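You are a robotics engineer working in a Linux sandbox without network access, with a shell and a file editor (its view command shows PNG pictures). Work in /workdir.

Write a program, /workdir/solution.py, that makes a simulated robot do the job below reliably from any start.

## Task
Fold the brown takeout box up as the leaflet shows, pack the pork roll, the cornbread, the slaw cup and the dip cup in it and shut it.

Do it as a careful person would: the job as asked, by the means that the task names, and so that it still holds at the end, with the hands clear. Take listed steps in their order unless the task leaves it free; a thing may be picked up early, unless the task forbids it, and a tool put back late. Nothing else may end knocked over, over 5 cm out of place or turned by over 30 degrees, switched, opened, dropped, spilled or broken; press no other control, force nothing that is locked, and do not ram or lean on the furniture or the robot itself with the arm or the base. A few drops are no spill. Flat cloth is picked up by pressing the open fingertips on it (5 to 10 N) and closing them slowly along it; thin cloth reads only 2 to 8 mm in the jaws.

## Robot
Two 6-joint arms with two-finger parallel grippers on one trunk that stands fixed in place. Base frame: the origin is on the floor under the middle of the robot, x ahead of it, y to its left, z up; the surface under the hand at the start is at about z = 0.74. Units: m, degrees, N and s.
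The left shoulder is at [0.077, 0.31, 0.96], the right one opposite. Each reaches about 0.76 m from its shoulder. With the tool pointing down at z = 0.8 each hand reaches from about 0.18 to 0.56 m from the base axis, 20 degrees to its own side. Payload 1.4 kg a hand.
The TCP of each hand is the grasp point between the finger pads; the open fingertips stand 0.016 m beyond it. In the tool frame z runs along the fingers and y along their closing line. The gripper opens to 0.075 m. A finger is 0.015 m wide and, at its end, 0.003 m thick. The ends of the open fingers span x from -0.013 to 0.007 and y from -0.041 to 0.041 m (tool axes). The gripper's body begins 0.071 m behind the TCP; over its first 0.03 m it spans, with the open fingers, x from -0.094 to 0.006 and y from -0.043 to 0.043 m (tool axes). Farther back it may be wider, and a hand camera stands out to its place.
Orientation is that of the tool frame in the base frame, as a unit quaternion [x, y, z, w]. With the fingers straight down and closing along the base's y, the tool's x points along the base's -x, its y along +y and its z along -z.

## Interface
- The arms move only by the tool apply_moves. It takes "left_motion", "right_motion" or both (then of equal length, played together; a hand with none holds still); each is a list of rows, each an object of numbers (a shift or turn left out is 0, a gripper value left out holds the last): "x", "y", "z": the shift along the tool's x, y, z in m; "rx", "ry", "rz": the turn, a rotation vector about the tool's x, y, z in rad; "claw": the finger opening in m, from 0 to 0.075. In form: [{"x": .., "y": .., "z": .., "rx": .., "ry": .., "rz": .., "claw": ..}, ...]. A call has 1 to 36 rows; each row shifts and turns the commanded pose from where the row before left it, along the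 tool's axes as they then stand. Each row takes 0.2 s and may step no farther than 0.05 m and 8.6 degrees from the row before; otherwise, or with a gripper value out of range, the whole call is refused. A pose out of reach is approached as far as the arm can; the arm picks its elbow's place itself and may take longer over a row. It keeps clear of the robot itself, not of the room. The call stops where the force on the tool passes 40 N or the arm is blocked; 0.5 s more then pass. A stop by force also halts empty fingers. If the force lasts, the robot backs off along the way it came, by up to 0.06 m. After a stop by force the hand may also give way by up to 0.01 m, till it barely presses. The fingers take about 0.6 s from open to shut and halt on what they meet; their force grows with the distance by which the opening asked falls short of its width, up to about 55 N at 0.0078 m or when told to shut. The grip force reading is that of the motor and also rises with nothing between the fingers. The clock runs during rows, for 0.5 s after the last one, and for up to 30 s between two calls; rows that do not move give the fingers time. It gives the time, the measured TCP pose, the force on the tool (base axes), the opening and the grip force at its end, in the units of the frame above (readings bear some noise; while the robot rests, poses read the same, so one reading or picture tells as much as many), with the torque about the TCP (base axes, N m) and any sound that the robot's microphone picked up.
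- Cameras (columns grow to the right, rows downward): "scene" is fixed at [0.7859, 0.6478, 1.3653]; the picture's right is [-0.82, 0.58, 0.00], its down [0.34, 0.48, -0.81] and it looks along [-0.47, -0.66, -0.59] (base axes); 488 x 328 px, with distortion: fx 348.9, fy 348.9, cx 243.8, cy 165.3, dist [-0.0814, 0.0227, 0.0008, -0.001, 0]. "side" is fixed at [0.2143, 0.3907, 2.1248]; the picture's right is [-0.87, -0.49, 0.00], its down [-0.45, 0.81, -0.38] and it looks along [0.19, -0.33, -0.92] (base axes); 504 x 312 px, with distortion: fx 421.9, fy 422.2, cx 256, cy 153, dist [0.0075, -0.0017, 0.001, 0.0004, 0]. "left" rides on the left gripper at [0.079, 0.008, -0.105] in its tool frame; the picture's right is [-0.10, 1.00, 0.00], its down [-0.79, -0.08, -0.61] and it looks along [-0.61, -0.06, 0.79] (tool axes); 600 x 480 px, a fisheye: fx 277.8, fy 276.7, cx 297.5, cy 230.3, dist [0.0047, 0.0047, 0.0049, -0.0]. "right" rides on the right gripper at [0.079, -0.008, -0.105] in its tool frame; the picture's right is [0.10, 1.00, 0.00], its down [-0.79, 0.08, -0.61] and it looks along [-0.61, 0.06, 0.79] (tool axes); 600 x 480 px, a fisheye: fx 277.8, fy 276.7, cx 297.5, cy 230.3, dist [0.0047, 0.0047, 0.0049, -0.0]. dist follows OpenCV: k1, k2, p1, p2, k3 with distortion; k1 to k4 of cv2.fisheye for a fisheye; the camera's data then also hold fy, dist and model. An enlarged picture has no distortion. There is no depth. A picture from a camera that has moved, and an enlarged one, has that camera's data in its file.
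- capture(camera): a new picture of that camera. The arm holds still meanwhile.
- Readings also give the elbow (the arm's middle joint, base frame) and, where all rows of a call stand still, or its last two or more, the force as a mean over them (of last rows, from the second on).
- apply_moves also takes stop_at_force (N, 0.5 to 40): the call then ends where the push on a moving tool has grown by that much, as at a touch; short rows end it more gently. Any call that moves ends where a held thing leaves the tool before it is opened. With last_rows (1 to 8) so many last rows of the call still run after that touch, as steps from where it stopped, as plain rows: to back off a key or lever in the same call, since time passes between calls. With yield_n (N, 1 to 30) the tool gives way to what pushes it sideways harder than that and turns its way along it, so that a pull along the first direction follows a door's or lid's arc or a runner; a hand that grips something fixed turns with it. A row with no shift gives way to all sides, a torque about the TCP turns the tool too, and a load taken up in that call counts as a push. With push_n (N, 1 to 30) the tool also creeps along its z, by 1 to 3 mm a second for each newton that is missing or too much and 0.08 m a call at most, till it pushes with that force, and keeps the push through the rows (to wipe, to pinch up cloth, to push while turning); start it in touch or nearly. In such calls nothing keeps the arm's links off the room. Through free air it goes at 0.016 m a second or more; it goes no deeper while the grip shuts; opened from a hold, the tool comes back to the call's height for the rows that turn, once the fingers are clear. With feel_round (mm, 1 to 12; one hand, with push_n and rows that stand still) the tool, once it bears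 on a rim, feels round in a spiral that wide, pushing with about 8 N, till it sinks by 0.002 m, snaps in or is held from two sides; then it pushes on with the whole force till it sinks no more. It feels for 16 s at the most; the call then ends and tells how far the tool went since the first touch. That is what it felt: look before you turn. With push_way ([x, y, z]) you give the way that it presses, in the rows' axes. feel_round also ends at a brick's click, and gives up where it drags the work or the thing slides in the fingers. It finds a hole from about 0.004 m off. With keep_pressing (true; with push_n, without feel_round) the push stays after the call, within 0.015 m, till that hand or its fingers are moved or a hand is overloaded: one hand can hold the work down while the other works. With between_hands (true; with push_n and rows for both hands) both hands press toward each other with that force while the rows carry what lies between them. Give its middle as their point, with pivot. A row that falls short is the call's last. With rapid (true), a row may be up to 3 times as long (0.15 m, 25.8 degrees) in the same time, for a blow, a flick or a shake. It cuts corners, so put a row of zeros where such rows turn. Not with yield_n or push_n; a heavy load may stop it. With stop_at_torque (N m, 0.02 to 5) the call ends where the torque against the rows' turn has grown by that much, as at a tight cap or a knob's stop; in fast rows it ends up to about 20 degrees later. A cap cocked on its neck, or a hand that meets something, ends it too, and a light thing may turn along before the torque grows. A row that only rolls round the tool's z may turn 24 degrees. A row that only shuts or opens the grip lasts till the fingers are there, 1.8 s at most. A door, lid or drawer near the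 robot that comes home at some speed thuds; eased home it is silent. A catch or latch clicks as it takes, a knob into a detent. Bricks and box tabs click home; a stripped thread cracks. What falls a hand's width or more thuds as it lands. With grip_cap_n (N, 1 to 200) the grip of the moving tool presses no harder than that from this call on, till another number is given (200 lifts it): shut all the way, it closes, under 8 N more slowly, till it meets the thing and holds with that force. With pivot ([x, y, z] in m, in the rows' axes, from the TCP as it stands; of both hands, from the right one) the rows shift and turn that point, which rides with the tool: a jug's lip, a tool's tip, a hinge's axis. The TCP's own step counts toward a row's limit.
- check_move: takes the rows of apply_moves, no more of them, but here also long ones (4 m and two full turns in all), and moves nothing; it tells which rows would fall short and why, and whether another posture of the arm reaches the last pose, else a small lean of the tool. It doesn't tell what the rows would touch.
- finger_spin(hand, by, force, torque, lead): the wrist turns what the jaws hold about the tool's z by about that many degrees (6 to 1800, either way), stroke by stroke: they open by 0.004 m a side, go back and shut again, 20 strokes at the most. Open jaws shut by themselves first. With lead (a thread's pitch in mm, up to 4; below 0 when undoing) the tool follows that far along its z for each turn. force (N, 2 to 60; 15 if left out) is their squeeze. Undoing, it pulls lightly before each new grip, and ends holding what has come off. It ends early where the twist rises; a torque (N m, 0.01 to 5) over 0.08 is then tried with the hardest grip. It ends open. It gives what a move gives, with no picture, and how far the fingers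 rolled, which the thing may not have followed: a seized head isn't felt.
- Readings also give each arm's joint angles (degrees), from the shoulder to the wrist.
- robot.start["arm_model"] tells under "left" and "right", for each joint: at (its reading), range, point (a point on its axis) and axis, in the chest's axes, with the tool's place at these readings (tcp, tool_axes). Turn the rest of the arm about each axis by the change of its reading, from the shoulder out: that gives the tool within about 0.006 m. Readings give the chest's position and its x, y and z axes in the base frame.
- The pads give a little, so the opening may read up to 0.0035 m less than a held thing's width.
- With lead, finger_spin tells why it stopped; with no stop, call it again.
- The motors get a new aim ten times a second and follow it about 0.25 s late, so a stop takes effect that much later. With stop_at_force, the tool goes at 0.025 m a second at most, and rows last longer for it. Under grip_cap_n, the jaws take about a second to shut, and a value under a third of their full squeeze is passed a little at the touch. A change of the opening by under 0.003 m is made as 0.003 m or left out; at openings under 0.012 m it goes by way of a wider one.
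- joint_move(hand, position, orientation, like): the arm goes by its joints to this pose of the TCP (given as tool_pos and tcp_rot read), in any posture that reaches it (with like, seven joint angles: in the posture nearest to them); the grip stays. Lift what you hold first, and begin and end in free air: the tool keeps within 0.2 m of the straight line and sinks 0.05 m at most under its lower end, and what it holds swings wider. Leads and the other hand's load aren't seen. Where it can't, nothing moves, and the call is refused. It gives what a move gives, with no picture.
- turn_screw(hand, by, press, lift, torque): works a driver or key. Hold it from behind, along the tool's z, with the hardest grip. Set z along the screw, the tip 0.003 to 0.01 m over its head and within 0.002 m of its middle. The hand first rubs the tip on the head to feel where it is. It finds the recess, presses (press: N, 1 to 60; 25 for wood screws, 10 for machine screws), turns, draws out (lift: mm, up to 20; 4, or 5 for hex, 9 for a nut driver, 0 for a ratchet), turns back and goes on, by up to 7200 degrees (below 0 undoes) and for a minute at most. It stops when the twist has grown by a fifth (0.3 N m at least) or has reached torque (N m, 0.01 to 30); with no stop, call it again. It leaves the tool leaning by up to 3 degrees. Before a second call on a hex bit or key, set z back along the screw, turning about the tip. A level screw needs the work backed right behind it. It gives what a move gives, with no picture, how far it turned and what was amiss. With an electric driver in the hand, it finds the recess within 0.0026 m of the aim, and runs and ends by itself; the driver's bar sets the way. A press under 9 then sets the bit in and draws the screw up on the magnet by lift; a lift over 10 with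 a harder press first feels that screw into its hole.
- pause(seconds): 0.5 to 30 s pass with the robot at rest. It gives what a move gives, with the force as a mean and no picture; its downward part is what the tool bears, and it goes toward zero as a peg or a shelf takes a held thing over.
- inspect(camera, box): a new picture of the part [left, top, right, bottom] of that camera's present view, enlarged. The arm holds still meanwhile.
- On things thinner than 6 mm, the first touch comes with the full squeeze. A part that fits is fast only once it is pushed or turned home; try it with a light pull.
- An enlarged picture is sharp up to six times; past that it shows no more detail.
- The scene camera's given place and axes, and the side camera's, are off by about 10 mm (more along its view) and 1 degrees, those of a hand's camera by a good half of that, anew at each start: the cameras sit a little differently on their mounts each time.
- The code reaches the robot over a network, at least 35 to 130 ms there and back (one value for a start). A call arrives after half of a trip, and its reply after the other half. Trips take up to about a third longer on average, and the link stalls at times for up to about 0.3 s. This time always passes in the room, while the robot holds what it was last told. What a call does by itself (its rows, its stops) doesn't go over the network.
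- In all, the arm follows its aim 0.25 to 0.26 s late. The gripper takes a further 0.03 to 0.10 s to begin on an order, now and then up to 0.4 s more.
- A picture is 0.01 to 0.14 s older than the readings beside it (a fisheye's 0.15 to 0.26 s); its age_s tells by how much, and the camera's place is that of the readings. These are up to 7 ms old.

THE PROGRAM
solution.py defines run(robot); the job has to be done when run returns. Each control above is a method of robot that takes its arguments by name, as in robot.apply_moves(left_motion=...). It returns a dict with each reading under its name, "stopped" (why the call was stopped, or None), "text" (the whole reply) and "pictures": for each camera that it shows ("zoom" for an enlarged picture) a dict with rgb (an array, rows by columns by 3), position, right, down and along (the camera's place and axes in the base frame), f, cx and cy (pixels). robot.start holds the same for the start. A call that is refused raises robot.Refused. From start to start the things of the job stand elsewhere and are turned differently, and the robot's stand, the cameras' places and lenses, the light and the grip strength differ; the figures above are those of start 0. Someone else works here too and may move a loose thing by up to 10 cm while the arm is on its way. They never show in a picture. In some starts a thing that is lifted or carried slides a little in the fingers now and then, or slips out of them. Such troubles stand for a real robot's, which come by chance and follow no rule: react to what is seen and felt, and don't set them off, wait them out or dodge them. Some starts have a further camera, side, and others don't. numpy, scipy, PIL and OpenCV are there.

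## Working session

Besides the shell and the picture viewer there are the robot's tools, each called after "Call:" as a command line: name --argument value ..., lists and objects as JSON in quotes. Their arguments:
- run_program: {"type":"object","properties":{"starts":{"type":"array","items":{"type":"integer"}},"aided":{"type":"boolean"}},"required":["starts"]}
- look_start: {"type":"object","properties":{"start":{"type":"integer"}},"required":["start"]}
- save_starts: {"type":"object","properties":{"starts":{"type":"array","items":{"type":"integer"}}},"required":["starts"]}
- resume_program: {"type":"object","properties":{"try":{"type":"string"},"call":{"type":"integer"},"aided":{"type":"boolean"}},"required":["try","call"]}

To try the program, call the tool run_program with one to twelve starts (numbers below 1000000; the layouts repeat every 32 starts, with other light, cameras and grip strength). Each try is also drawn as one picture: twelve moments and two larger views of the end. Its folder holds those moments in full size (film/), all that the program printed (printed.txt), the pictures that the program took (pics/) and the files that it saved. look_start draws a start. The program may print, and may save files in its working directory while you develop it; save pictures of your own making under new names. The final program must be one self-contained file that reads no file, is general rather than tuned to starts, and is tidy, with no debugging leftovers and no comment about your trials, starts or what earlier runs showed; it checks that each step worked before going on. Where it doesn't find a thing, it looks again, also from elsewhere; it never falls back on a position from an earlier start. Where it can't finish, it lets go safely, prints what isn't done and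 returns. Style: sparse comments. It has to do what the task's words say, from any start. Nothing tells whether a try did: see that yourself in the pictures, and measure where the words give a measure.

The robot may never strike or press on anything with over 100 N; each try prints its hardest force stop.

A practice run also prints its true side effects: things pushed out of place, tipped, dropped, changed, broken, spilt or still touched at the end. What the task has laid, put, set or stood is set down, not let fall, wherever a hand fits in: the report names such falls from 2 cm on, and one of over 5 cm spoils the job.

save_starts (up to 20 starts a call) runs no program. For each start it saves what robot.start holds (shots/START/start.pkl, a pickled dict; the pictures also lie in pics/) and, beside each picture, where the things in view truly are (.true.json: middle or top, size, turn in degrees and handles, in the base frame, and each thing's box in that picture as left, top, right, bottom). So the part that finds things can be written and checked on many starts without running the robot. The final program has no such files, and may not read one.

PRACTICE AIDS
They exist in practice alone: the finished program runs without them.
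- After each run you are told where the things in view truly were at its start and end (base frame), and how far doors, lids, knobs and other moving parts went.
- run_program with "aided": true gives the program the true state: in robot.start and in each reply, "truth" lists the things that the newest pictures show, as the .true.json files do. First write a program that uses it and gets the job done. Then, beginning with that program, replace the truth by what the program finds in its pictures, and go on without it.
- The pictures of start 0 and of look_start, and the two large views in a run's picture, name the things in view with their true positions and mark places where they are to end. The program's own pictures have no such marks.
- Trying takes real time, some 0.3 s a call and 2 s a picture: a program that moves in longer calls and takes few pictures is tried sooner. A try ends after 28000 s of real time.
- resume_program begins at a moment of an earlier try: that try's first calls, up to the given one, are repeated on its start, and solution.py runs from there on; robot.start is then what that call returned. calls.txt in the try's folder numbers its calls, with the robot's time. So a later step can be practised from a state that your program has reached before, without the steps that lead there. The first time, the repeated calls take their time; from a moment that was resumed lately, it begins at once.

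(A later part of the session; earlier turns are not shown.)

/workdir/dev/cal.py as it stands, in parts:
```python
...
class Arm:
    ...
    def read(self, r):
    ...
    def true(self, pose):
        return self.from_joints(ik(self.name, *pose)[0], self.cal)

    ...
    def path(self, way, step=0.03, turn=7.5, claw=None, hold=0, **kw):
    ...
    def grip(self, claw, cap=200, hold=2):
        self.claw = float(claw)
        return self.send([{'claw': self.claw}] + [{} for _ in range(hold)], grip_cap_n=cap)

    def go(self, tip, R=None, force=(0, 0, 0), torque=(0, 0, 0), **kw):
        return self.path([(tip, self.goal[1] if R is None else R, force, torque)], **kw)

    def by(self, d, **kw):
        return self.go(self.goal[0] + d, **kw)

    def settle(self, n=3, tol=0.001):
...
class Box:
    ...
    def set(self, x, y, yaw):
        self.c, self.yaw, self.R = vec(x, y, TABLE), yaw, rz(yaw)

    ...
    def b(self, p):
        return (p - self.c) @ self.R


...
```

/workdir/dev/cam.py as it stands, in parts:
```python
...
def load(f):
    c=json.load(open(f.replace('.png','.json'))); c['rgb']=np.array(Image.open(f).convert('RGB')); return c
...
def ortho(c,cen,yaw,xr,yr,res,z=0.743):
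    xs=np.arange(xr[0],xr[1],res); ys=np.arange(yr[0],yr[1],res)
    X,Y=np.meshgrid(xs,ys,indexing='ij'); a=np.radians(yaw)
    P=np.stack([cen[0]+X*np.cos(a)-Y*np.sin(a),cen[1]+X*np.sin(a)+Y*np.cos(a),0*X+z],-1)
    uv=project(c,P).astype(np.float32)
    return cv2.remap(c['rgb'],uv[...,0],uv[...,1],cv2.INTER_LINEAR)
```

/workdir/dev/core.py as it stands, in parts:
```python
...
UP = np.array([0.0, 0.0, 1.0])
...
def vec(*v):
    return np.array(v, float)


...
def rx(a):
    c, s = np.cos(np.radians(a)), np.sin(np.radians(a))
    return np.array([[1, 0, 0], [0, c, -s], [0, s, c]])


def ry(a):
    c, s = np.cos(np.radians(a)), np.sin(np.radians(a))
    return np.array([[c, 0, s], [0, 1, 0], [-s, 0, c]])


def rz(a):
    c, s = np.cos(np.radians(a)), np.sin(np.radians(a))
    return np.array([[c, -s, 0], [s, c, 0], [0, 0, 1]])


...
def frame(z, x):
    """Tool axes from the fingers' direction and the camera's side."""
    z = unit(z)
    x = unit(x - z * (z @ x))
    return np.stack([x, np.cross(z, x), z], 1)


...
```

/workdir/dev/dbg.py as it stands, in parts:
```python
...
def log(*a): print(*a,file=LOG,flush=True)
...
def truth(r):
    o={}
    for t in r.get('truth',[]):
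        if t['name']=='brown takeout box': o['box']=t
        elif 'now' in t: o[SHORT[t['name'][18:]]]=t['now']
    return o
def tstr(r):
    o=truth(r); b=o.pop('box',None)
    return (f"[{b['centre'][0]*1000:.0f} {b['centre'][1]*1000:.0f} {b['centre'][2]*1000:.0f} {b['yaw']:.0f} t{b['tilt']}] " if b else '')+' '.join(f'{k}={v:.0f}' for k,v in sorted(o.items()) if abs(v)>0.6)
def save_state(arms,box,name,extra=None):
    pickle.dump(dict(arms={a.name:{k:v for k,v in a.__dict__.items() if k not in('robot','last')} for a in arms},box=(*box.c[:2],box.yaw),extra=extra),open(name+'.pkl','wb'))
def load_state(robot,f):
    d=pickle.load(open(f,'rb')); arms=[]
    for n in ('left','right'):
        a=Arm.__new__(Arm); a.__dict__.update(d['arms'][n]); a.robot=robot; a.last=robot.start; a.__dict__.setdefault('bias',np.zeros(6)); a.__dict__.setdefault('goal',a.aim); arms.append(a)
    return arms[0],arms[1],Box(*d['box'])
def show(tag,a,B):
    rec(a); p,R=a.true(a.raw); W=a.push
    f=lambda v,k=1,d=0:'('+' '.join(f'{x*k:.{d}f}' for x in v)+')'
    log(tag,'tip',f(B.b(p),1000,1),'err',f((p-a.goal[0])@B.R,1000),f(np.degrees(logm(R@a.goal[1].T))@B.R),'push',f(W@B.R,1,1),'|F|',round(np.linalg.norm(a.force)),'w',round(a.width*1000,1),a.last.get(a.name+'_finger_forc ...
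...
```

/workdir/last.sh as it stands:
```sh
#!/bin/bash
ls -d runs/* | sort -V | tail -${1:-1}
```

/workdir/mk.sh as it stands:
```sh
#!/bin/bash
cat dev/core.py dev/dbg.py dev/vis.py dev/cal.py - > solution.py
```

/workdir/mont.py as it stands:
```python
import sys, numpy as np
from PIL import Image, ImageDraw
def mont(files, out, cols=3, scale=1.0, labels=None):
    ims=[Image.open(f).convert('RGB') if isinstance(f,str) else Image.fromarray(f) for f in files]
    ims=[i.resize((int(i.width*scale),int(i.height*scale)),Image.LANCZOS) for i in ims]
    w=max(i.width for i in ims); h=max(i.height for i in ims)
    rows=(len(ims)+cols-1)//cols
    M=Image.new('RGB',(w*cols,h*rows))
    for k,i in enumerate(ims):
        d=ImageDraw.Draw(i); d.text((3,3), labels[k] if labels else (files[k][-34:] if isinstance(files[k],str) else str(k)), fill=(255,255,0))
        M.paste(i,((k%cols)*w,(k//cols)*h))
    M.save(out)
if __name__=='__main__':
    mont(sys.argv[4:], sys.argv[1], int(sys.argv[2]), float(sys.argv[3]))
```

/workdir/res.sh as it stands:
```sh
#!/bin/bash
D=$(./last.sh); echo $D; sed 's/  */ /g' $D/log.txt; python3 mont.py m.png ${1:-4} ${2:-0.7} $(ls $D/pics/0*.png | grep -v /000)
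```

View /workdir/m.png

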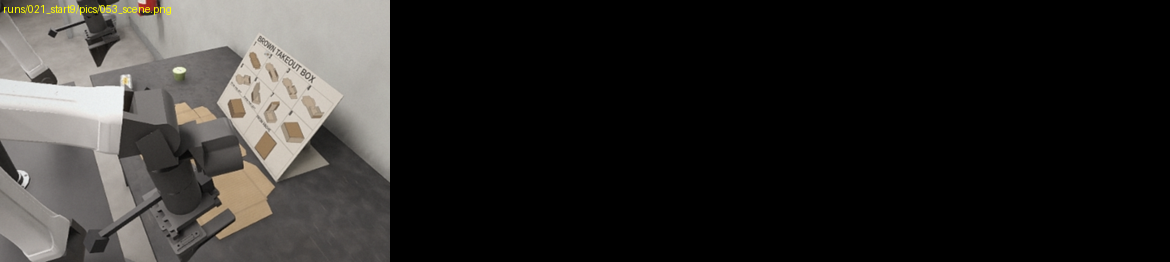

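```bash
cd /workdir
sed -i 's#\$(ls \$D/pics/0\*.png | grep -v /000)#$(ls $D/pics/*.png | grep -v /000 | tail -n +${3:-2})#' res.sh; ./res.sh 2 1 >/dev/null
cat > lay.py <<'E'
import json,glob,pickle,numpy as np,cv2
exec(open('dev/core.py').read())
HALF=np.array([(0,-202),(95.9,-202),(99,-145.5),(142.3,-147.7),(152.5,-128),(154.4,88.8),(152.5,128),(142.3,147.7),(97.2,150.7),(124,169),(141.5,200.4),(141.5,293.3),(97.2,310.2),(80,362),(0,362)])/1000
OUT=np.r_[HALF,HALF[-2:0:-1]*[-1,1]]
def things(n):
    o={}
    for f in glob.glob(f'shots/{n}/pics/*.true.json')+glob.glob(f'shots/{n}/*.true.json'):
        d=json.load(open(f)); d=d if isinstance(d,list) else d.get('things',d)
        for t in d: o.setdefault(t['name'],t)
    return o
if __name__=='__main__':
    import sys; sys.path.insert(0,'dev'); import cam
    tiles=[]
    for n in range(31):
        o=things(n); b=o['brown takeout box']; c=np.array(b['centre'][:2]); yaw=b['yaw']%360
        print(n,c,yaw,[(k[:4],(np.round((np.array(o[k]['centre'][:2])-c)@rz(yaw)[:2,:2]*100).astype(int)).tolist()) for k in ('pork roll','cornbread','slaw cup','dip cup') if k in o])
        cm=cam.load(glob.glob(f'shots/{n}/pics/*side.png')[0]); res=0.004
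        im=cam.ortho(cm,(0,0),180,(-0.95,0.05),(-0.7,0.7),res,0.74).copy()
        px=lambda p:(int((0.7-p[1])/res),int((0.95-p[0])/res))
        cv2.polylines(im,[np.array([px(c+rz(yaw)[:2,:2]@p) for p in OUT])],True,(255,255,0),1)
        for s in (1,-1): cv2.circle(im,px((0.06,0.3*s)),4,(255,0,0),-1)
        tiles.append(im)
    from mont import mont
    mont(tiles[:30],'m2.png',6,1.0,[str(i) for i in range(30)])
E
python3 lay.py
```

```text
0 [ 0.413 -0.205] 112.0 [('pork', [19, -24]), ('corn', [15, -41]), ('slaw', [6, -31]), ('dip ', [29, -36])]
1 [ 0.262 -0.167] 126.0 [('pork', [14, -43]), ('corn', [6, -49]), ('slaw', [-8, -42]), ('dip ', [8, -31])]
2 [ 0.401 -0.172] 170.0 [('pork', [15, -36]), ('corn', [14, -21]), ('slaw', [-11, -33]), ('dip ', [4, -35])]
3 [ 0.316 -0.149] 138.0 [('pork', [7, -37]), ('corn', [-3, -35]), ('slaw', [-9, -48]), ('dip ', [-16, -23])]
4 [ 0.414 -0.098] 133.0 [('pork', [11, -42]), ('corn', [-1, -45]), ('slaw', [12, -30]), ('dip ', [-5, -36])]
5 [ 0.412 -0.205] 143.0 [('pork', [31, -36]), ('corn', [26, -20]), ('slaw', [2, -41]), ('dip ', [13, -25])]
6 [ 0.343 -0.094] 159.0 [('pork', [-16, -48]), ('corn', [-18, -32]), ('slaw', [-31, -19]), ('dip ', [-8, -34])]
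7 [ 0.324 -0.173] 143.0 [('pork', [-22, -31]), ('corn', [-3, -35]), ('slaw', [-18, -15]), ('dip ', [-7, -27])]
8 [ 0.379 -0.104] 140.0 [('pork', [6, -35]), ('corn', [-7, -29]), ('slaw', [-11, -38]), ('dip ', [-22, -25])]
9 [0.449 0.086] 183.0 [('pork', [7, -41]), ('corn', [11, -27]), ('slaw', [-16, -38]), ('dip ', [1, -28])]
10 [ 0.312 -0.218] 149.0 [('pork', [-12, -41]), ('corn', [-19, -32]), ('slaw', [-8, -27]), ('dip ', [3, -28])]
11 [ 0.361 -0.073] 149.0 [('pork', [-5, -28]), ('corn', [-19, -30]), ('slaw', [-6, -47]), ('dip ', [-15, -19])]
12 [ 0.282 -0.106] 141.0 [('pork', [-2, -42]), ('corn', [-13, -31]), ('slaw', [-22, -39]), ('dip ', [6, -27])]
13 [ 0.377 -0.191] 163.0 [('pork', [11, -38]), ('corn', [15, -24]), ('slaw', [-12, -35]), ('dip ', [-13, -50])]
14 [ 0.322 -0.121] 150.0 [('pork', [-1, -35]), ('corn', [-15, -41]), ('slaw', [-22, -27]), ('dip ', [7, -26])]
15 [ 0.315 -0.218] 129.0 [('pork', [12, -44]), ('corn', [14, -28]), ('slaw', [1, -30]), ('dip ', [-8, -40])]
16 [0.454 0.038] 131.0 [('pork', [-20, -20]), ('corn', [-6, -33]), ('slaw', [10, -38]), ('dip ', [6, -26])]
17 [ 0.412 -0.213] 175.0 [('pork', [-6, -26]), ('corn', [9, -28]), ('slaw', [-13, -41]), ('dip ', [-1, -43])]
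18 [ 0.409 -0.213] 181.0 [('pork', [-23, -35]), ('corn', [6, -27]), ('slaw', [-8, -33]), ('dip ', [4, -41])]
19 [ 0.455 -0.292] 203.0 [('pork', [-4, -31]), ('corn', [-25, -31]), ('slaw', [-23, -41]), ('dip ', [-13, -45])]
20 [ 0.389 -0.099] 131.0 [('pork', [10, -41]), ('corn', [-4, -41]), ('slaw', [11, -31]), ('dip ', [3, -32])]
21 [ 0.431 -0.234] 158.0 [('pork', [14, -46]), ('corn', [7, -29]), ('slaw', [1, -40]), ('dip ', [-5, -27])]
22 [ 0.3  -0.13] 123.0 [('pork', [10, -33]), ('corn', [17, -22]), ('slaw', [-16, -31]), ('dip ', [-3, -29])]
23 [ 0.346 -0.231] 169.0 [('pork', [-1, -37]), ('corn', [-13, -32]), ('slaw', [10, -27]), ('dip ', [-6, -50])]
24 [ 0.304 -0.125] 120.0 [('pork', [11, -28]), ('corn', [-1, -42]), ('slaw', [-12, -33]), ('dip ', [19, -16])]
25 [ 0.354 -0.152] 136.0 [('pork', [-4, -29]), ('corn', [-15, -35]), ('slaw', [9, -26]), ('dip ', [-3, -43])]
26 [ 0.45  -0.268] 184.0 [('pork', [-14, -43]), ('corn', [-3, -36]), ('slaw', [2, -27]), ('dip ', [1, -50])]
27 [ 0.36  -0.144] 123.0 [('pork', [14, -22]), ('corn', [0, -31]), ('slaw', [20, -31]), ('dip ', [17, -14])]
28 [ 0.275 -0.156] 137.0 [('pork', [2, -33]), ('corn', [-3, -45]), ('slaw', [-20, -36]), ('dip ', [-20, -24])]
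29 [ 0.28  -0.227] 142.0 [('pork', [-5, -46]), ('corn', [7, -31]), ('slaw', [-5, -30]), ('dip ', [-17, -28])]
30 [ 0.473 -0.165] 155.0 [('pork', [13, -34]), ('corn', [18, -18]), ('slaw', [-1, -29]), ('dip ', [23, -25])]
```

View /workdir/m.png

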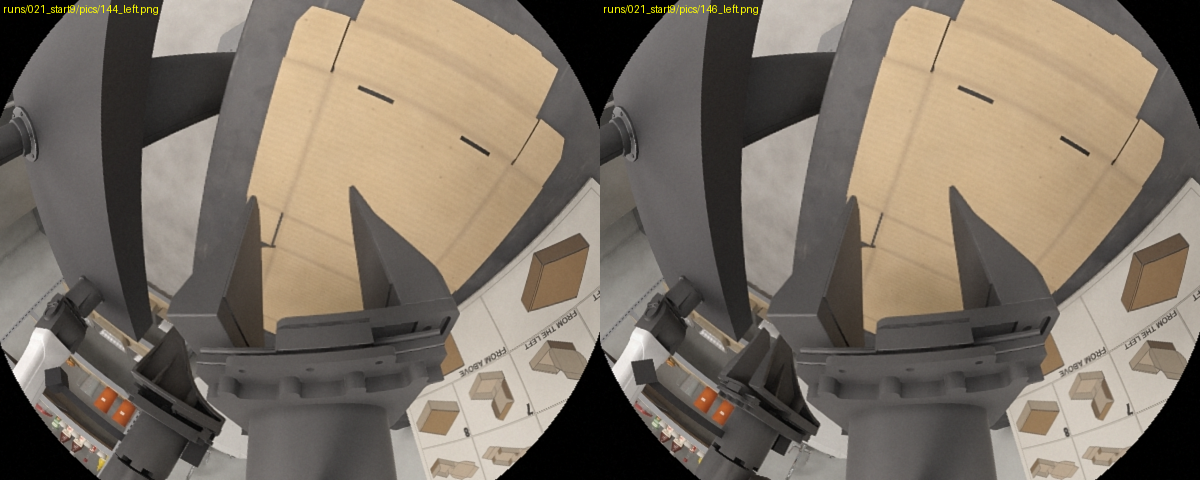

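View /workdir/m2.png

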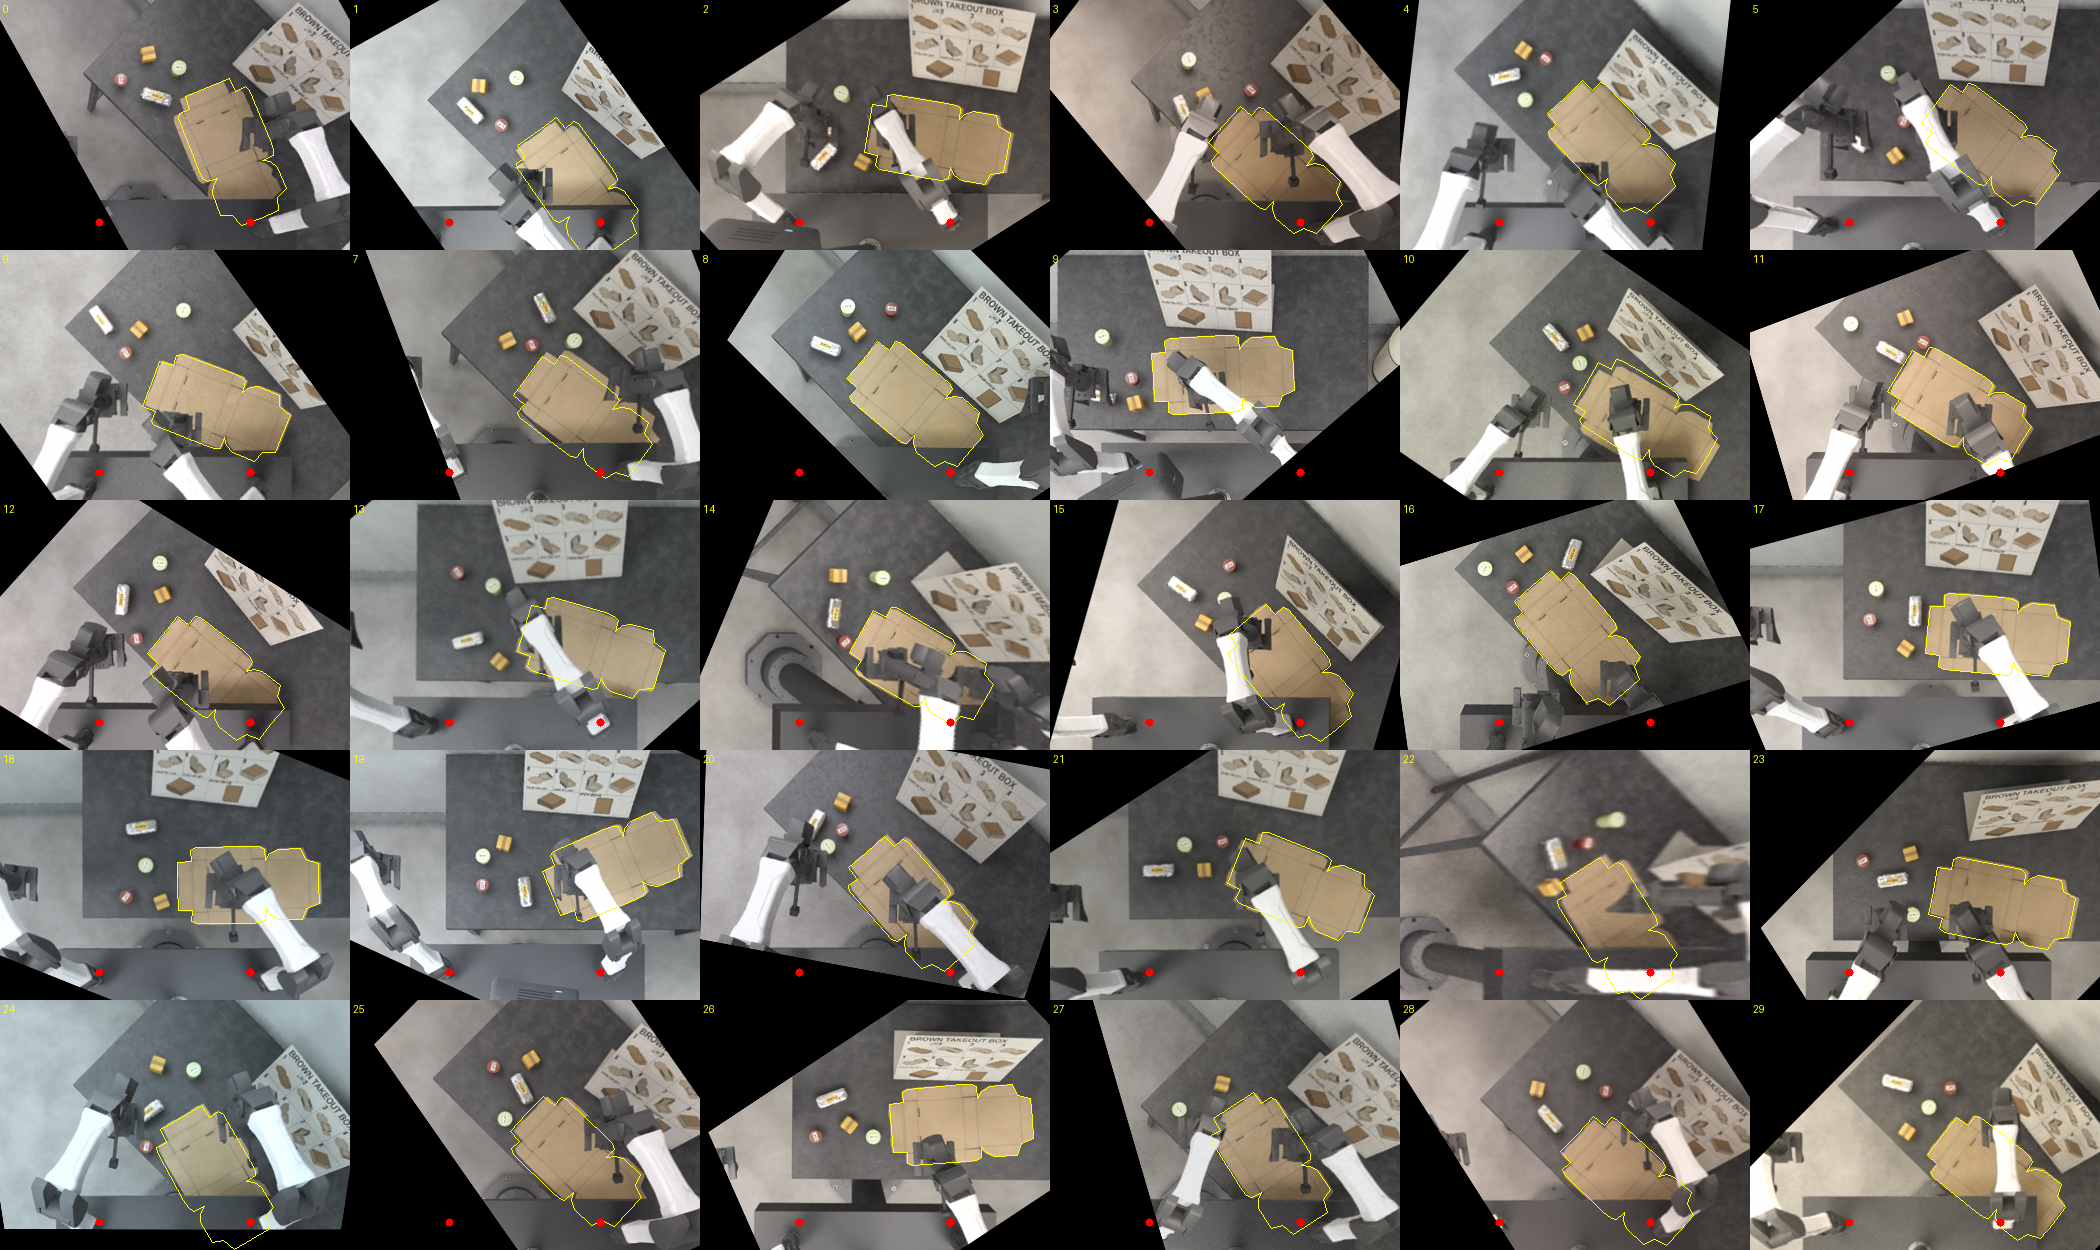

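```bash
cd /workdir && ./mk.sh <<'E'
def run(robot):
    L,R,B=load_state(robot,'/workdir/runs/012_start9/cal.pkl')
    a=L
    y,pitch=-0.02,10
    def ori(phi): return B.R@ry(-phi)@rx(pitch)@frame(-UP,vec(0,-1,0))
    def pose(A,phi,w,F,share=0,P=0):
        d=B.R@ry(-phi)@vec(w/2+0.0015,0,0); F=B.R@vec(*F)
        return B.w(A)+d,ori(phi),F,np.cross(d*(2*share-1),F)+B.R@vec(0,-P*w,0)
    th=0
    for trial,(N,cap,top) in enumerate(((26,8,34),(22,6,34),(20,6,34),(18,6,34))):
        w=0.075; x=0.1016+0.053*np.cos(np.radians(th))+0.006-w-0.0015; x=max(x,0.072)
        A=vec(x,y,0.003)
        a.bias*=0
        a.go(*pose(A+[0,0,0.06],-2.5,w,(0,0,0)),claw=w); a.go(*pose(A+[0,0,0.008],-2.5,w,(0,0,0))); a.settle()
        a.path([pose(A-[0,0,0.002],-2.5,w,(0,0,0)),pose(A,-2.5,w,(0,0,-18),0.5)],step=0.004); show('down',a,B)
        a.grip(0,cap,4); show('close',a,B)
        w=a.width
        a.path([pose(A,phi,w-phi*0.0001*(1+trial),(-3,0,-N),0,4) for phi in np.linspace(3,top,7)],turn=8,step=0.03); show('roll',a,B)
        robot.capture(camera='left')
        a.go(*pose(A,top,0.075,(0,0,-8)),claw=0.075,hold=2,grip_cap_n=200); show('open',a,B)
        a.go(*pose(A+[0,0,0.003],5,0.075,(0,0,-4))); show('back',a,B)
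        t=truth(a.last)['box']; B.set(*t['centre'][:2],t['yaw']); th=truth(a.last).get('rs',0)
    a.by([0,0,0.08])
    r=robot.pause(seconds=10); log(tstr(r)); robot.capture(camera='left')
    save_state([L,R],B,'s')
E
```

```text
(no output)
```

Call:
resume_program --try "012_start9" --call 41 --aided true

```text
start 9: the program ran to its end; ended at 168 s after 43 calls; force stops 0; side effects: none; picture: runs/022_start9/film.png
truly, at the start (base frame, m): brown takeout box middle [0.449, 0.086, 0.741], turned -177.0 degrees; pork roll middle [0.354, 0.489, 0.759], turned -103.0 degrees; brown takeout box inside top [0.449, 0.084, 0.743], turned -177.0 degrees; cornbread middle [0.329, 0.351, 0.757], turned -164.0 degrees; slaw cup middle [0.585, 0.473, 0.76], turned -68.0 degrees; dip cup middle [0.425, 0.362, 0.756], turned 15.0 degrees; brown takeout box right back ear middle [0.328, -0.038, 0.741], turned to 0.0 degrees (shut 90.0, open 0.0); brown takeout box right side middle [0.321, 0.079, 0.741], turned to 0.0 degrees (shut 90.0, open 0.0); brown takeout box right lid wing middle [0.344, -0.155, 0.741], turned to 0.0 degrees (shut 90.0, open 0.0); brown takeout box back wall middle [0.455, -0.032, 0.741], turned to -0.0 degrees (shut 90.0, open 0.0); brown takeout box right front ear middle [0.315, 0.196, 0.741], turned to -0.0 degrees (shut 90.0, open 0.0); brown takeout box lid middle [0.462, -0.145, 0.741], turned to 0.0 degrees (shut 90.0, open 0.0); brown takeout box inner wall middle [0.44, 0.263, 0.741], turned to -0.0 degrees (shut 90.0, open 0.0); brown takeout box wall top middle [0.441, 0.234, 0.741], turned to -0.0 degrees (shut 90.0, open 0.0); brown takeout box front wall middle [0.443, 0.204, 0.741], turned to -0.0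 degrees (shut 90.0, open 0.0); brown takeout box left back ear middle [0.583, -0.025, 0.741], turned to 0.0 degrees (shut 90.0, open 0.0)
truly, at the end (base frame, m): brown takeout box middle [0.437, 0.087, 0.741], turned -175.0 degrees; pork roll middle [0.354, 0.489, 0.759], turned -103.0 degrees; brown takeout box inside top [0.437, 0.086, 0.743], turned -175.0 degrees; cornbread middle [0.329, 0.351, 0.757], turned -164.0 degrees; slaw cup middle [0.585, 0.473, 0.76], turned -68.0 degrees; dip cup middle [0.425, 0.362, 0.756], turned 15.0 degrees; brown takeout box right side middle [0.325, 0.079, 0.766], turned to 67.9 degrees (shut 90.0, open 0.0); brown takeout box right front ear middle [0.316, 0.196, 0.766], turned to -0.1 degrees (shut 90.0, open 0.0); brown takeout box right back ear middle [0.335, -0.039, 0.766], turned to -0.1 degrees (shut 90.0, open 0.0); brown takeout box front wall middle [0.427, 0.205, 0.742], turned to 0.0 degrees (shut 90.0, open 0.0); brown takeout box wall top middle [0.425, 0.235, 0.742], turned to -0.0 degrees (shut 90.0, open 0.0); brown takeout box back wall middle [0.446, -0.031, 0.742], turned to 0.0 degrees (shut 90.0, open 0.0); brown takeout box inner wall middle [0.423, 0.264, 0.742], turned to -0.0 degrees (shut 90.0, open 0.0); brown takeout box left side middle [0.564, 0.097, 0.742], turned to 0.1 degrees (shut 90.0, open 0.0); brown takeout box right lid wing middle [0.338, -0.156, 0.742], turned to 0.1 degrees (shut 90.0, open 0.0); brown takeout box left front ear middle [0.555, 0.215, 0.742], turned to 0.0 degrees (shut 90.0, open 0.0)
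truly, parts that move: brown takeout box right back ear turns from 90 (shut) to 0 (open) degrees: 0 at the start, -0.1 to 0 on the way, -0.1 at the end; brown takeout box right side turns from 90 (shut) to 0 (open) degrees: 0 at the start, 0 to 134.2 on the way, 67.9 at the end; brown takeout box right lid wing turns from 90 (shut) to 0 (open) degrees: 0 at the start, 0 to 0.1 on the way, 0.1 at the end; brown takeout box back wall turns from 90 (shut) to 0 (open) degrees: -0 at the start, -0 to 0.1 on the way, 0 at the end; brown takeout box right front ear turns from 90 (shut) to 0 (open) degrees: -0 at the start, -0.1 to -0 on the way, -0.1 at the end; brown takeout box lid turns from 90 (shut) to 0 (open) degrees: 0 at the start, 0 to 0 on the way, 0 at the end; brown takeout box inner wall turns from 90 (shut) to 0 (open) degrees: -0 at the start, -0 to -0 on the way, -0 at the end; brown takeout box wall top turns from 90 (shut) to 0 (open) degrees: -0 at the start, -0 to -0 on the way, -0 at the end
```

```bash
cd /workdir && ./res.sh 3 0.6
```

```text
runs/022_start9
down tip (123.9 -19.9 0.7) err (1 0 -1) (-0 -0 -0) push (-0.0 -0.1 -17.7) |F| 19 w 74.6 0.1 [449 86 741 -177 t0] 
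close tip (124.9 -20.8 0.3) err (2 -1 -1) (-0 -1 -0) push (-0.1 -0.1 -17.6) |F| 19 w 65.7 6.2 [447 86 741 -177 t0] 
roll tip (114.2 -21.1 17.6) err (3 -1 -4) (-1 0 -1) push (-0.1 0.1 -23.7) |F| 27 w 58.7 6.3 [447 86 741 -177 t0] rs=44
open tip (121.8 -19.9 25.8) err (5 0 1) (-0 -2 -0) push (0.1 -0.0 -7.7) |F| 11 w 74.2 0.0 [447 86 741 -177 t0] rs=18
back tip (130.4 -20.5 8.2) err (7 -1 -1) (-0 -2 -0) push (-0.5 -0.1 -3.9) |F| 7 w 74.5 0.0 [447 86 741 -177 t0] rs=18
down tip (122.1 -20.4 0.5) err (2 -0 -1) (0 -0 0) push (-0.1 -0.1 -17.7) |F| 19 w 74.3 0.1 [447 86 741 -177 t0] rs=18
close tip (122.7 -20.9 0.2) err (2 -1 -1) (-0 -0 -0) push (-0.1 -0.1 -17.6) |F| 20 w 65.2 5.3 [444 86 741 -176 t0] rs=18
roll tip (111.5 -21.7 17.3) err (4 -2 -3) (-1 -0 -0) push (-0.8 0.1 -19.9) |F| 22 w 54.6 4.2 [444 86 741 -176 t0] rs=64
open tip (120.6 -20.1 25.7) err (7 -0 1) (-0 -2 0) push (-0.0 -0.2 -7.4) |F| 10 w 74.1 0.1 [444 86 741 -176 t0] rs=29
back tip (128.7 -21.4 8.2) err (8 -1 -1) (-0 -2 0) push (-0.5 -0.2 -3.8) |F| 6 w 74.3 0.0 [444 86 741 -176 t0] rs=29
down tip (118.1 -20.3 0.4) err (2 -0 -1) (0 -1 0) push (-0.1 -0.1 -17.6) |F| 19 w 74.5 0.1 [444 86 741 -176 t0] rs=29
close tip (118.1 -21.1 0.2) err (2 -1 -1) (-0 -0 0) push (0.0 -0.0 -17.5) |F| 20 w 61.5 4.1 [441 87 741 -176 t0] rs=32
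roll tip (101.2 -20.9 13.2) err (1 -1 -5) (-1 0 -0) push (-1.1 0.1 -17.7) |F| 21 w 40.9 0.0 [441 87 741 -176 t0] rs=92
open tip (116.2 -19.5 25.9) err (6 1 1) (-0 -2 1) push (-0.1 -0.3 -7.7) |F| 9 w 74.1 0.2 [441 87 741 -176 t0] rs=46
back tip (124.6 -20.9 8.2) err (8 -1 -1) (-0 -2 0) push (-0.6 -0.2 -3.9) |F| 8 w 74.3 0.0 [441 87 741 -176 t0] rs=46
down tip (112.9 -19.7 0.7) err (2 0 -1) (-0 -0 0) push (-0.1 -0.1 -17.9) |F| 19 w 74.3 0.1 [441 87 741 -176 t0] rs=46
close tip (102.6 -20.1 0.4) err (-8 -0 -1) (-1 3 0) push (1.4 0.3 -15.8) |F| 17 w 18.9 3.5 [436 87 741 -175 t0] rs=81
roll tip (91.5 -20.7 5.2) err (16 -1 -0) (-2 -2 0) push (-4.9 -0.3 -16.1) |F| 18 w 8.1 6.5 [436 87 741 -175 t0] rs=134
open tip (118.7 -18.7 26.8) err (14 1 2) (-1 -4 1) push (-1.5 -0.8 -6.9) |F| 10 w 74.3 0.0 [436 87 741 -175 t0] rs=68
back tip (127.2 -21.2 9.2) err (16 -1 -0) (-1 -4 0) push (-1.5 -0.3 -4.8) |F| 6 w 74.6 0.2 [436 87 741 -175 t0] rs=68
[437 87 741 -175 t0] rs=68
```

```bash
cd /workdir
tail -3 runs/022_start9/calls.txt
./mk.sh <<'E'
def run(robot):
    L,R,B=load_state(robot,'/workdir/runs/022_start9/s.pkl')
    a=L
    y,pitch=-0.02,10
    def ori(phi): return B.R@ry(-phi)@rx(pitch)@frame(-UP,vec(0,-1,0))
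    def pose(A,phi,w,F,share=0,P=0):
        d=B.R@ry(-phi)@vec(w/2+0.0015,0,0); F=B.R@vec(*F)
        return B.w(A)+d,ori(phi),F,np.cross(d*(2*share-1),F)+B.R@vec(0,-P*w,0)
    w=0.075; A=vec(0.052,y,0.003); a.bias*=0; N=20
    a.go(*pose(A+[0,0,0.07],0,w,(0,0,0)),claw=w); a.go(*pose(A+[0,0,0.008],0,w,(0,0,0))); a.settle()
    a.path([pose(A-[0,0,0.002],2,w,(0,0,0)),pose(A,2,w,(0,0,-N),0)],step=0.004); show('down',a,B)
    for phi,w in ((5,0.069),(10,0.063),(15,0.057),(22,0.052),(30,0.047),(34,0.041),(36,0.035),(36,0.029),(36,0.023),(36,0.017),(36,0.012)):
        a.go(*pose(A,phi,w,(0,0,-N)),claw=w,hold=1); show(f'{phi}',a,B)
        if a.short: break
    robot.capture(camera='left')
    a.go(*pose(A,phi,0.075,(0,0,-8)),claw=0.075,hold=2); show('open',a,B)
    a.go(*pose(A+[0,0,0.003],5,0.075,(0,0,-4))); show('back',a,B)
    a.by([0,0,0.08]); show('up',a,B)
    r=robot.pause(seconds=20); log(tstr(r)); robot.capture(camera='left')
    save_state([L,R],B,'s')
E
```

```text
82 156.8 s apply_moves
83 167.4 s pause
84 167.5 s capture
```

Call:
resume_program --try "022_start9" --call 84 --aided true

```text
start 9: the program ran to its end; ended at 210 s after 20 calls; force stops 0; side effects: none; picture: runs/023_start9/film.png
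truly, at the start (base frame, m): brown takeout box middle [0.449, 0.086, 0.741], turned -177.0 degrees; pork roll middle [0.354, 0.489, 0.759], turned -103.0 degrees; brown takeout box inside top [0.449, 0.084, 0.743], turned -177.0 degrees; cornbread middle [0.329, 0.351, 0.757], turned -164.0 degrees; slaw cup middle [0.585, 0.473, 0.76], turned -68.0 degrees; dip cup middle [0.425, 0.362, 0.756], turned 15.0 degrees; brown takeout box right back ear middle [0.328, -0.038, 0.741], turned to 0.0 degrees (shut 90.0, open 0.0); brown takeout box right side middle [0.321, 0.079, 0.741], turned to 0.0 degrees (shut 90.0, open 0.0); brown takeout box right lid wing middle [0.344, -0.155, 0.741], turned to 0.0 degrees (shut 90.0, open 0.0); brown takeout box back wall middle [0.455, -0.032, 0.741], turned to -0.0 degrees (shut 90.0, open 0.0); brown takeout box right front ear middle [0.315, 0.196, 0.741], turned to -0.0 degrees (shut 90.0, open 0.0); brown takeout box lid middle [0.462, -0.145, 0.741], turned to 0.0 degrees (shut 90.0, open 0.0); brown takeout box inner wall middle [0.44, 0.263, 0.741], turned to -0.0 degrees (shut 90.0, open 0.0); brown takeout box wall top middle [0.441, 0.234, 0.741], turned to -0.0 degrees (shut 90.0, open 0.0); brown takeout box front wall middle [0.443, 0.204, 0.741], turned to -0.0 degrees (shut 90.0, open 0.0); brown takeout box left back ear middle [0.583, -0.025, 0.741], turned to 0.0 degrees (shut 90.0, open 0.0)
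truly, at the end (base frame, m): brown takeout box middle [0.447, 0.089, 0.741], turned -177.0 degrees; pork roll middle [0.354, 0.489, 0.759], turned -103.0 degrees; brown takeout box inside top [0.447, 0.087, 0.743], turned -177.0 degrees; cornbread middle [0.329, 0.351, 0.757], turned -164.0 degrees; slaw cup middle [0.585, 0.473, 0.76], turned -68.0 degrees; dip cup middle [0.425, 0.362, 0.756], turned 15.0 degrees; brown takeout box right side middle [0.339, 0.083, 0.767], turned to 76.0 degrees (shut 90.0, open 0.0); brown takeout box right front ear middle [0.333, 0.2, 0.767], turned to -0.4 degrees (shut 90.0, open 0.0); brown takeout box right back ear middle [0.346, -0.035, 0.767], turned to -0.4 degrees (shut 90.0, open 0.0); brown takeout box front wall middle [0.441, 0.207, 0.742], turned to 0.1 degrees (shut 90.0, open 0.0); brown takeout box wall top middle [0.439, 0.237, 0.742], turned to -0.0 degrees (shut 90.0, open 0.0); brown takeout box back wall middle [0.454, -0.029, 0.741], turned to -0.0 degrees (shut 90.0, open 0.0); brown takeout box inner wall middle [0.437, 0.266, 0.742], turned to -0.0 degrees (shut 90.0, open 0.0); brown takeout box left side middle [0.575, 0.096, 0.742], turned to 0.1 degrees (shut 90.0, open 0.0); brown takeout box left front ear middle [0.569, 0.213, 0.742], turned to 0.1 degrees (shut 90.0, open 0.0); brown takeout box right lid wing middle [0.343, -0.152, 0.742], turned to 0.1 degrees (shut 90.0, open 0.0)
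truly, parts that move: brown takeout box right back ear turns from 90 (shut) to 0 (open) degrees: 0 at the start, -4.5 to 0 on the way, -0.4 at the end; brown takeout box right side turns from 90 (shut) to 0 (open) degrees: 0 at the start, 0 to 137 on the way, 76 at the end; brown takeout box right lid wing turns from 90 (shut) to 0 (open) degrees: 0 at the start, 0 to 0.1 on the way, 0.1 at the end; brown takeout box back wall turns from 90 (shut) to 0 (open) degrees: -0 at the start, -0 to 0.1 on the way, -0 at the end; brown takeout box right front ear turns from 90 (shut) to 0 (open) degrees: -0 at the start, -4.5 to -0 on the way, -0.4 at the end; brown takeout box lid turns from 90 (shut) to 0 (open) degrees: 0 at the start, 0 to 0 on the way, 0 at the end; brown takeout box inner wall turns from 90 (shut) to 0 (open) degrees: -0 at the start, -0 to -0 on the way, -0 at the end; brown takeout box wall top turns from 90 (shut) to 0 (open) degrees: -0 at the start, -0 to -0 on the way, -0 at the end
```

```bash
cd /workdir && ./res.sh 3 0.7
```

```text
runs/023_start9
down tip (95.5 -24.6 2.2) err (5 -5 -2) (-1 -1 0) push (3.1 0.4 -19.1) |F| 22 w 74.8 0.1 [437 87 741 -175 t0] rs=68
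5 tip (91.7 -24.3 4.0) err (4 -4 -2) (-2 -0 0) push (2.9 0.4 -18.9) |F| 21 w 68.5 0.0 [436 87 741 -175 t0] rs=68
10 tip (87.9 -23.6 6.7) err (3 -4 -2) (-2 -0 -0) push (2.6 0.4 -18.9) |F| 22 w 62.2 0.0 [436 87 741 -175 t0] rs=80
15 tip (84.3 -23.5 8.7) err (3 -3 -2) (-2 0 -0) push (2.2 0.4 -18.8) |F| 22 w 56.8 0.1 [436 87 741 -175 t0] rs=89
22 tip (80.3 -23.2 11.1) err (3 -3 -2) (-2 0 -0) push (1.9 0.3 -18.7) |F| 20 w 51.2 0.1 [436 87 741 -175 t0] rs=100
30 tip (75.7 -23.2 13.0) err (2 -3 -2) (-2 0 -0) push (1.5 0.4 -18.6) |F| 22 w 46.3 0.1 [436 87 741 -175 t0] rs=110
34 tip (72.0 -23.0 12.9) err (2 -3 -2) (-2 0 -0) push (1.2 0.4 -18.8) |F| 21 w 40.6 0.0 [436 87 741 -175 t0] rs=119
36 tip (69.2 -22.9 11.4) err (2 -3 -3) (-2 0 -0) push (0.9 0.4 -18.7) |F| 21 w 33.9 0.0 [436 87 741 -175 t0] rs=127
36 tip (68.4 -22.8 10.2) err (3 -3 -2) (-2 -1 -0) push (0.4 0.3 -18.9) |F| 21 w 28.8 0.1 [436 87 741 -175 t0] rs=134
36 tip (71.9 -23.3 8.9) err (9 -3 -2) (-2 -2 0) push (-0.6 0.1 -18.4) |F| 19 w 22.5 3.5 [436 87 741 -175 t0] rbe=-4 rfe=-4 rs=137
NOTE left stopped in row 2 (left hand): the held thing left the tool; the commanded pose is now the measured one
36 tip (92.6 -26.3 21.0) err (33 -6 12) (-3 -8 2) push (-0.9 0.5 1.3) |F| 3 w 15.8 1.5 [438 88 741 -176 t0] rs=119
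open tip (98.3 -26.7 27.2) err (15 -7 1) (-2 -4 1) push (-1.6 0.6 -6.6) |F| 11 w 74.1 0.0 [444 89 741 -176 t0] rs=76
back tip (108.6 -28.9 8.0) err (18 -9 -1) (-1 -3 -0) push (-1.2 0.3 -3.9) |F| 17 w 74.1 0.0 [444 89 741 -176 t0] rs=76
up tip (84.8 -22.2 66.9) err (-6 -2 -22) (1 4 -1) push (4.1 -1.5 14.2) |F| 6 w 75.0 0.1 [447 89 741 -177 t0] rs=76
[447 89 741 -177 t0] rs=76
```

View /workdir/m.png

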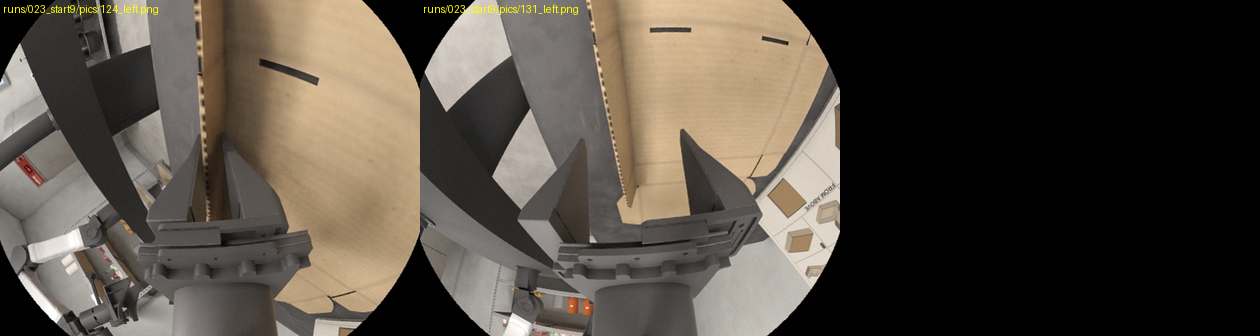

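```bash
cd /workdir
sed -n '/^def run/,$p' runs/012_start9/solution.py; cat runs/012_start9/log.txt | tail -12; python3 - <<'E'
import pickle
s=pickle.load(open('/workdir/shots/17/start.pkl','rb'))
print({k:v for k,v in s.items() if k not in('pictures','text','arm_model','truth')})
print(s['arm_model']['left'])
E
```

```text
def run(robot):
    L,R=Arm(robot,'left'),Arm(robot,'right'); tb=truth(robot.start)['box']; B=Box(*tb['centre'][:2],tb['yaw']); rng=np.random.default_rng(0)
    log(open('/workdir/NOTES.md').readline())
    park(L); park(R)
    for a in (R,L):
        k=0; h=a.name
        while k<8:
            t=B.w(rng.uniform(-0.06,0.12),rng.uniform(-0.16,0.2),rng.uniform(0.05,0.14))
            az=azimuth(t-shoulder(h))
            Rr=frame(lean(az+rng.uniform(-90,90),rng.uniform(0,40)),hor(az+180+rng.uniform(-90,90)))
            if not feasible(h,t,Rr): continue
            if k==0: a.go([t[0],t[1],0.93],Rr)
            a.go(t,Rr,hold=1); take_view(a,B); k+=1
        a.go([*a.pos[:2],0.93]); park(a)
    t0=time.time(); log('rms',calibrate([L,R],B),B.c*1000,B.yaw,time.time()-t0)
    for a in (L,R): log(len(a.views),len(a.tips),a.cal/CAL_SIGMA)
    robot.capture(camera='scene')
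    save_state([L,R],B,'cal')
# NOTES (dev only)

rms 0.7366372745736929 [449.4  84.6 740. ] -176.67120890940046 7.699789524078369
8 15 [ 0.4 -0.4  0.  -0.  -0.1  0.5  0.2 -0.4 -0.1  0.2 -1.1  0.2 -0.3  0.7 -0.4 -0.1 -0.1  0.7  2.1  0.   0.4  0.2  0.8  0.4 -0.4]
8 13 [-0.2  0.  -0.7 -0.1  0.  -2.3 -0.2  0.4 -0.   0.3 -1.6 -0.1  0.5 -0.3 -1.   0.5  0.2  0.6  1.7 -0.2  0.6  0.4  0.7  0.2 -0.9]
{'stopped': None, 't': 0.0, 'left_tool_pos': [0.3374, 0.5119, 0.9534], 'left_tcp_rot': [-0.002, 1.0, 0.009, 0.003], 'left_wrist_force': [-0.4, -0.2, 0.8], 'left_wrist_torque': [0.03, 0.01, 0.02], 'left_gripper_width': 0.075, 'left_finger_force': 0.0, 'left_joint angles': [-33.1, 24.4, 0.0, 80.8, 73.9, 90.7, -32.9], 'left_elbow': [0.168, 0.3711, 1.1999], 'right_tool_pos': [0.2917, -0.1564, 0.995], 'right_tcp_rot': [-0.002, 1.0, -0.001, -0.01], 'right_wrist_force': [0.0, -0.6, -0.4], 'right_wrist_torque': [0.02, -0.03, 0.07], 'right_gripper_width': 0.075, 'right_finger_force': 0.1, 'right_joint angles': [27.3, 9.5, 0.0, 91.1, 80.5, 89.6, 27.2], 'right_elbow': [0.1161, -0.2712, 1.2201], 'chest position': [-0.0001, 0.0002, 0.9598], 'chest axes': [[1.0, 0.0, 0.0], [0.0, 1.0, 0.0], [0.0, 0.0, 1.0]]}
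{'at': [-33.14, 24.43, 0.0, 80.79, 73.93, 90.69, -32.92], 'range': [[-148.0, 173.0], [-88.0, 118.0], [0.0, 0.0], [2.0, 175.0], [-88.0, 88.0], [2.0, 178.0], [-118.0, 118.0]], 'point': [[0.06, 0.3, -0.0409], [0.0768, 0.3109, 0.0], [0.0768, 0.3109, 0.0], [0.1682, 0.3706, 0.2404], [0.3793, 0.5085, 0.2339], [0.4133, 0.5307, 0.1605], [0.3804, 0.5097, 0.1246]], 'axis': [[0.0, 0.0, -1.0], [-0.5467, 0.8373, 0.0], [0.0, 0.0, 0.0], [-0.5467, 0.8373, 0.0], [-0.5467, 0.8373, 0.0], [0.8372, 0.5467, 0.0147], [-0.0058, -0.018, 0.9998]], 'slides': [False, False, False, False, False, False, False], 'tcp': [0.3372, 0.5119, -0.0066], 'tool_axes': [[-1.0, -0.0039, -0.0058], [-0.004, 0.9998, 0.018], [0.0058, 0.018, -0.9998]]}
```

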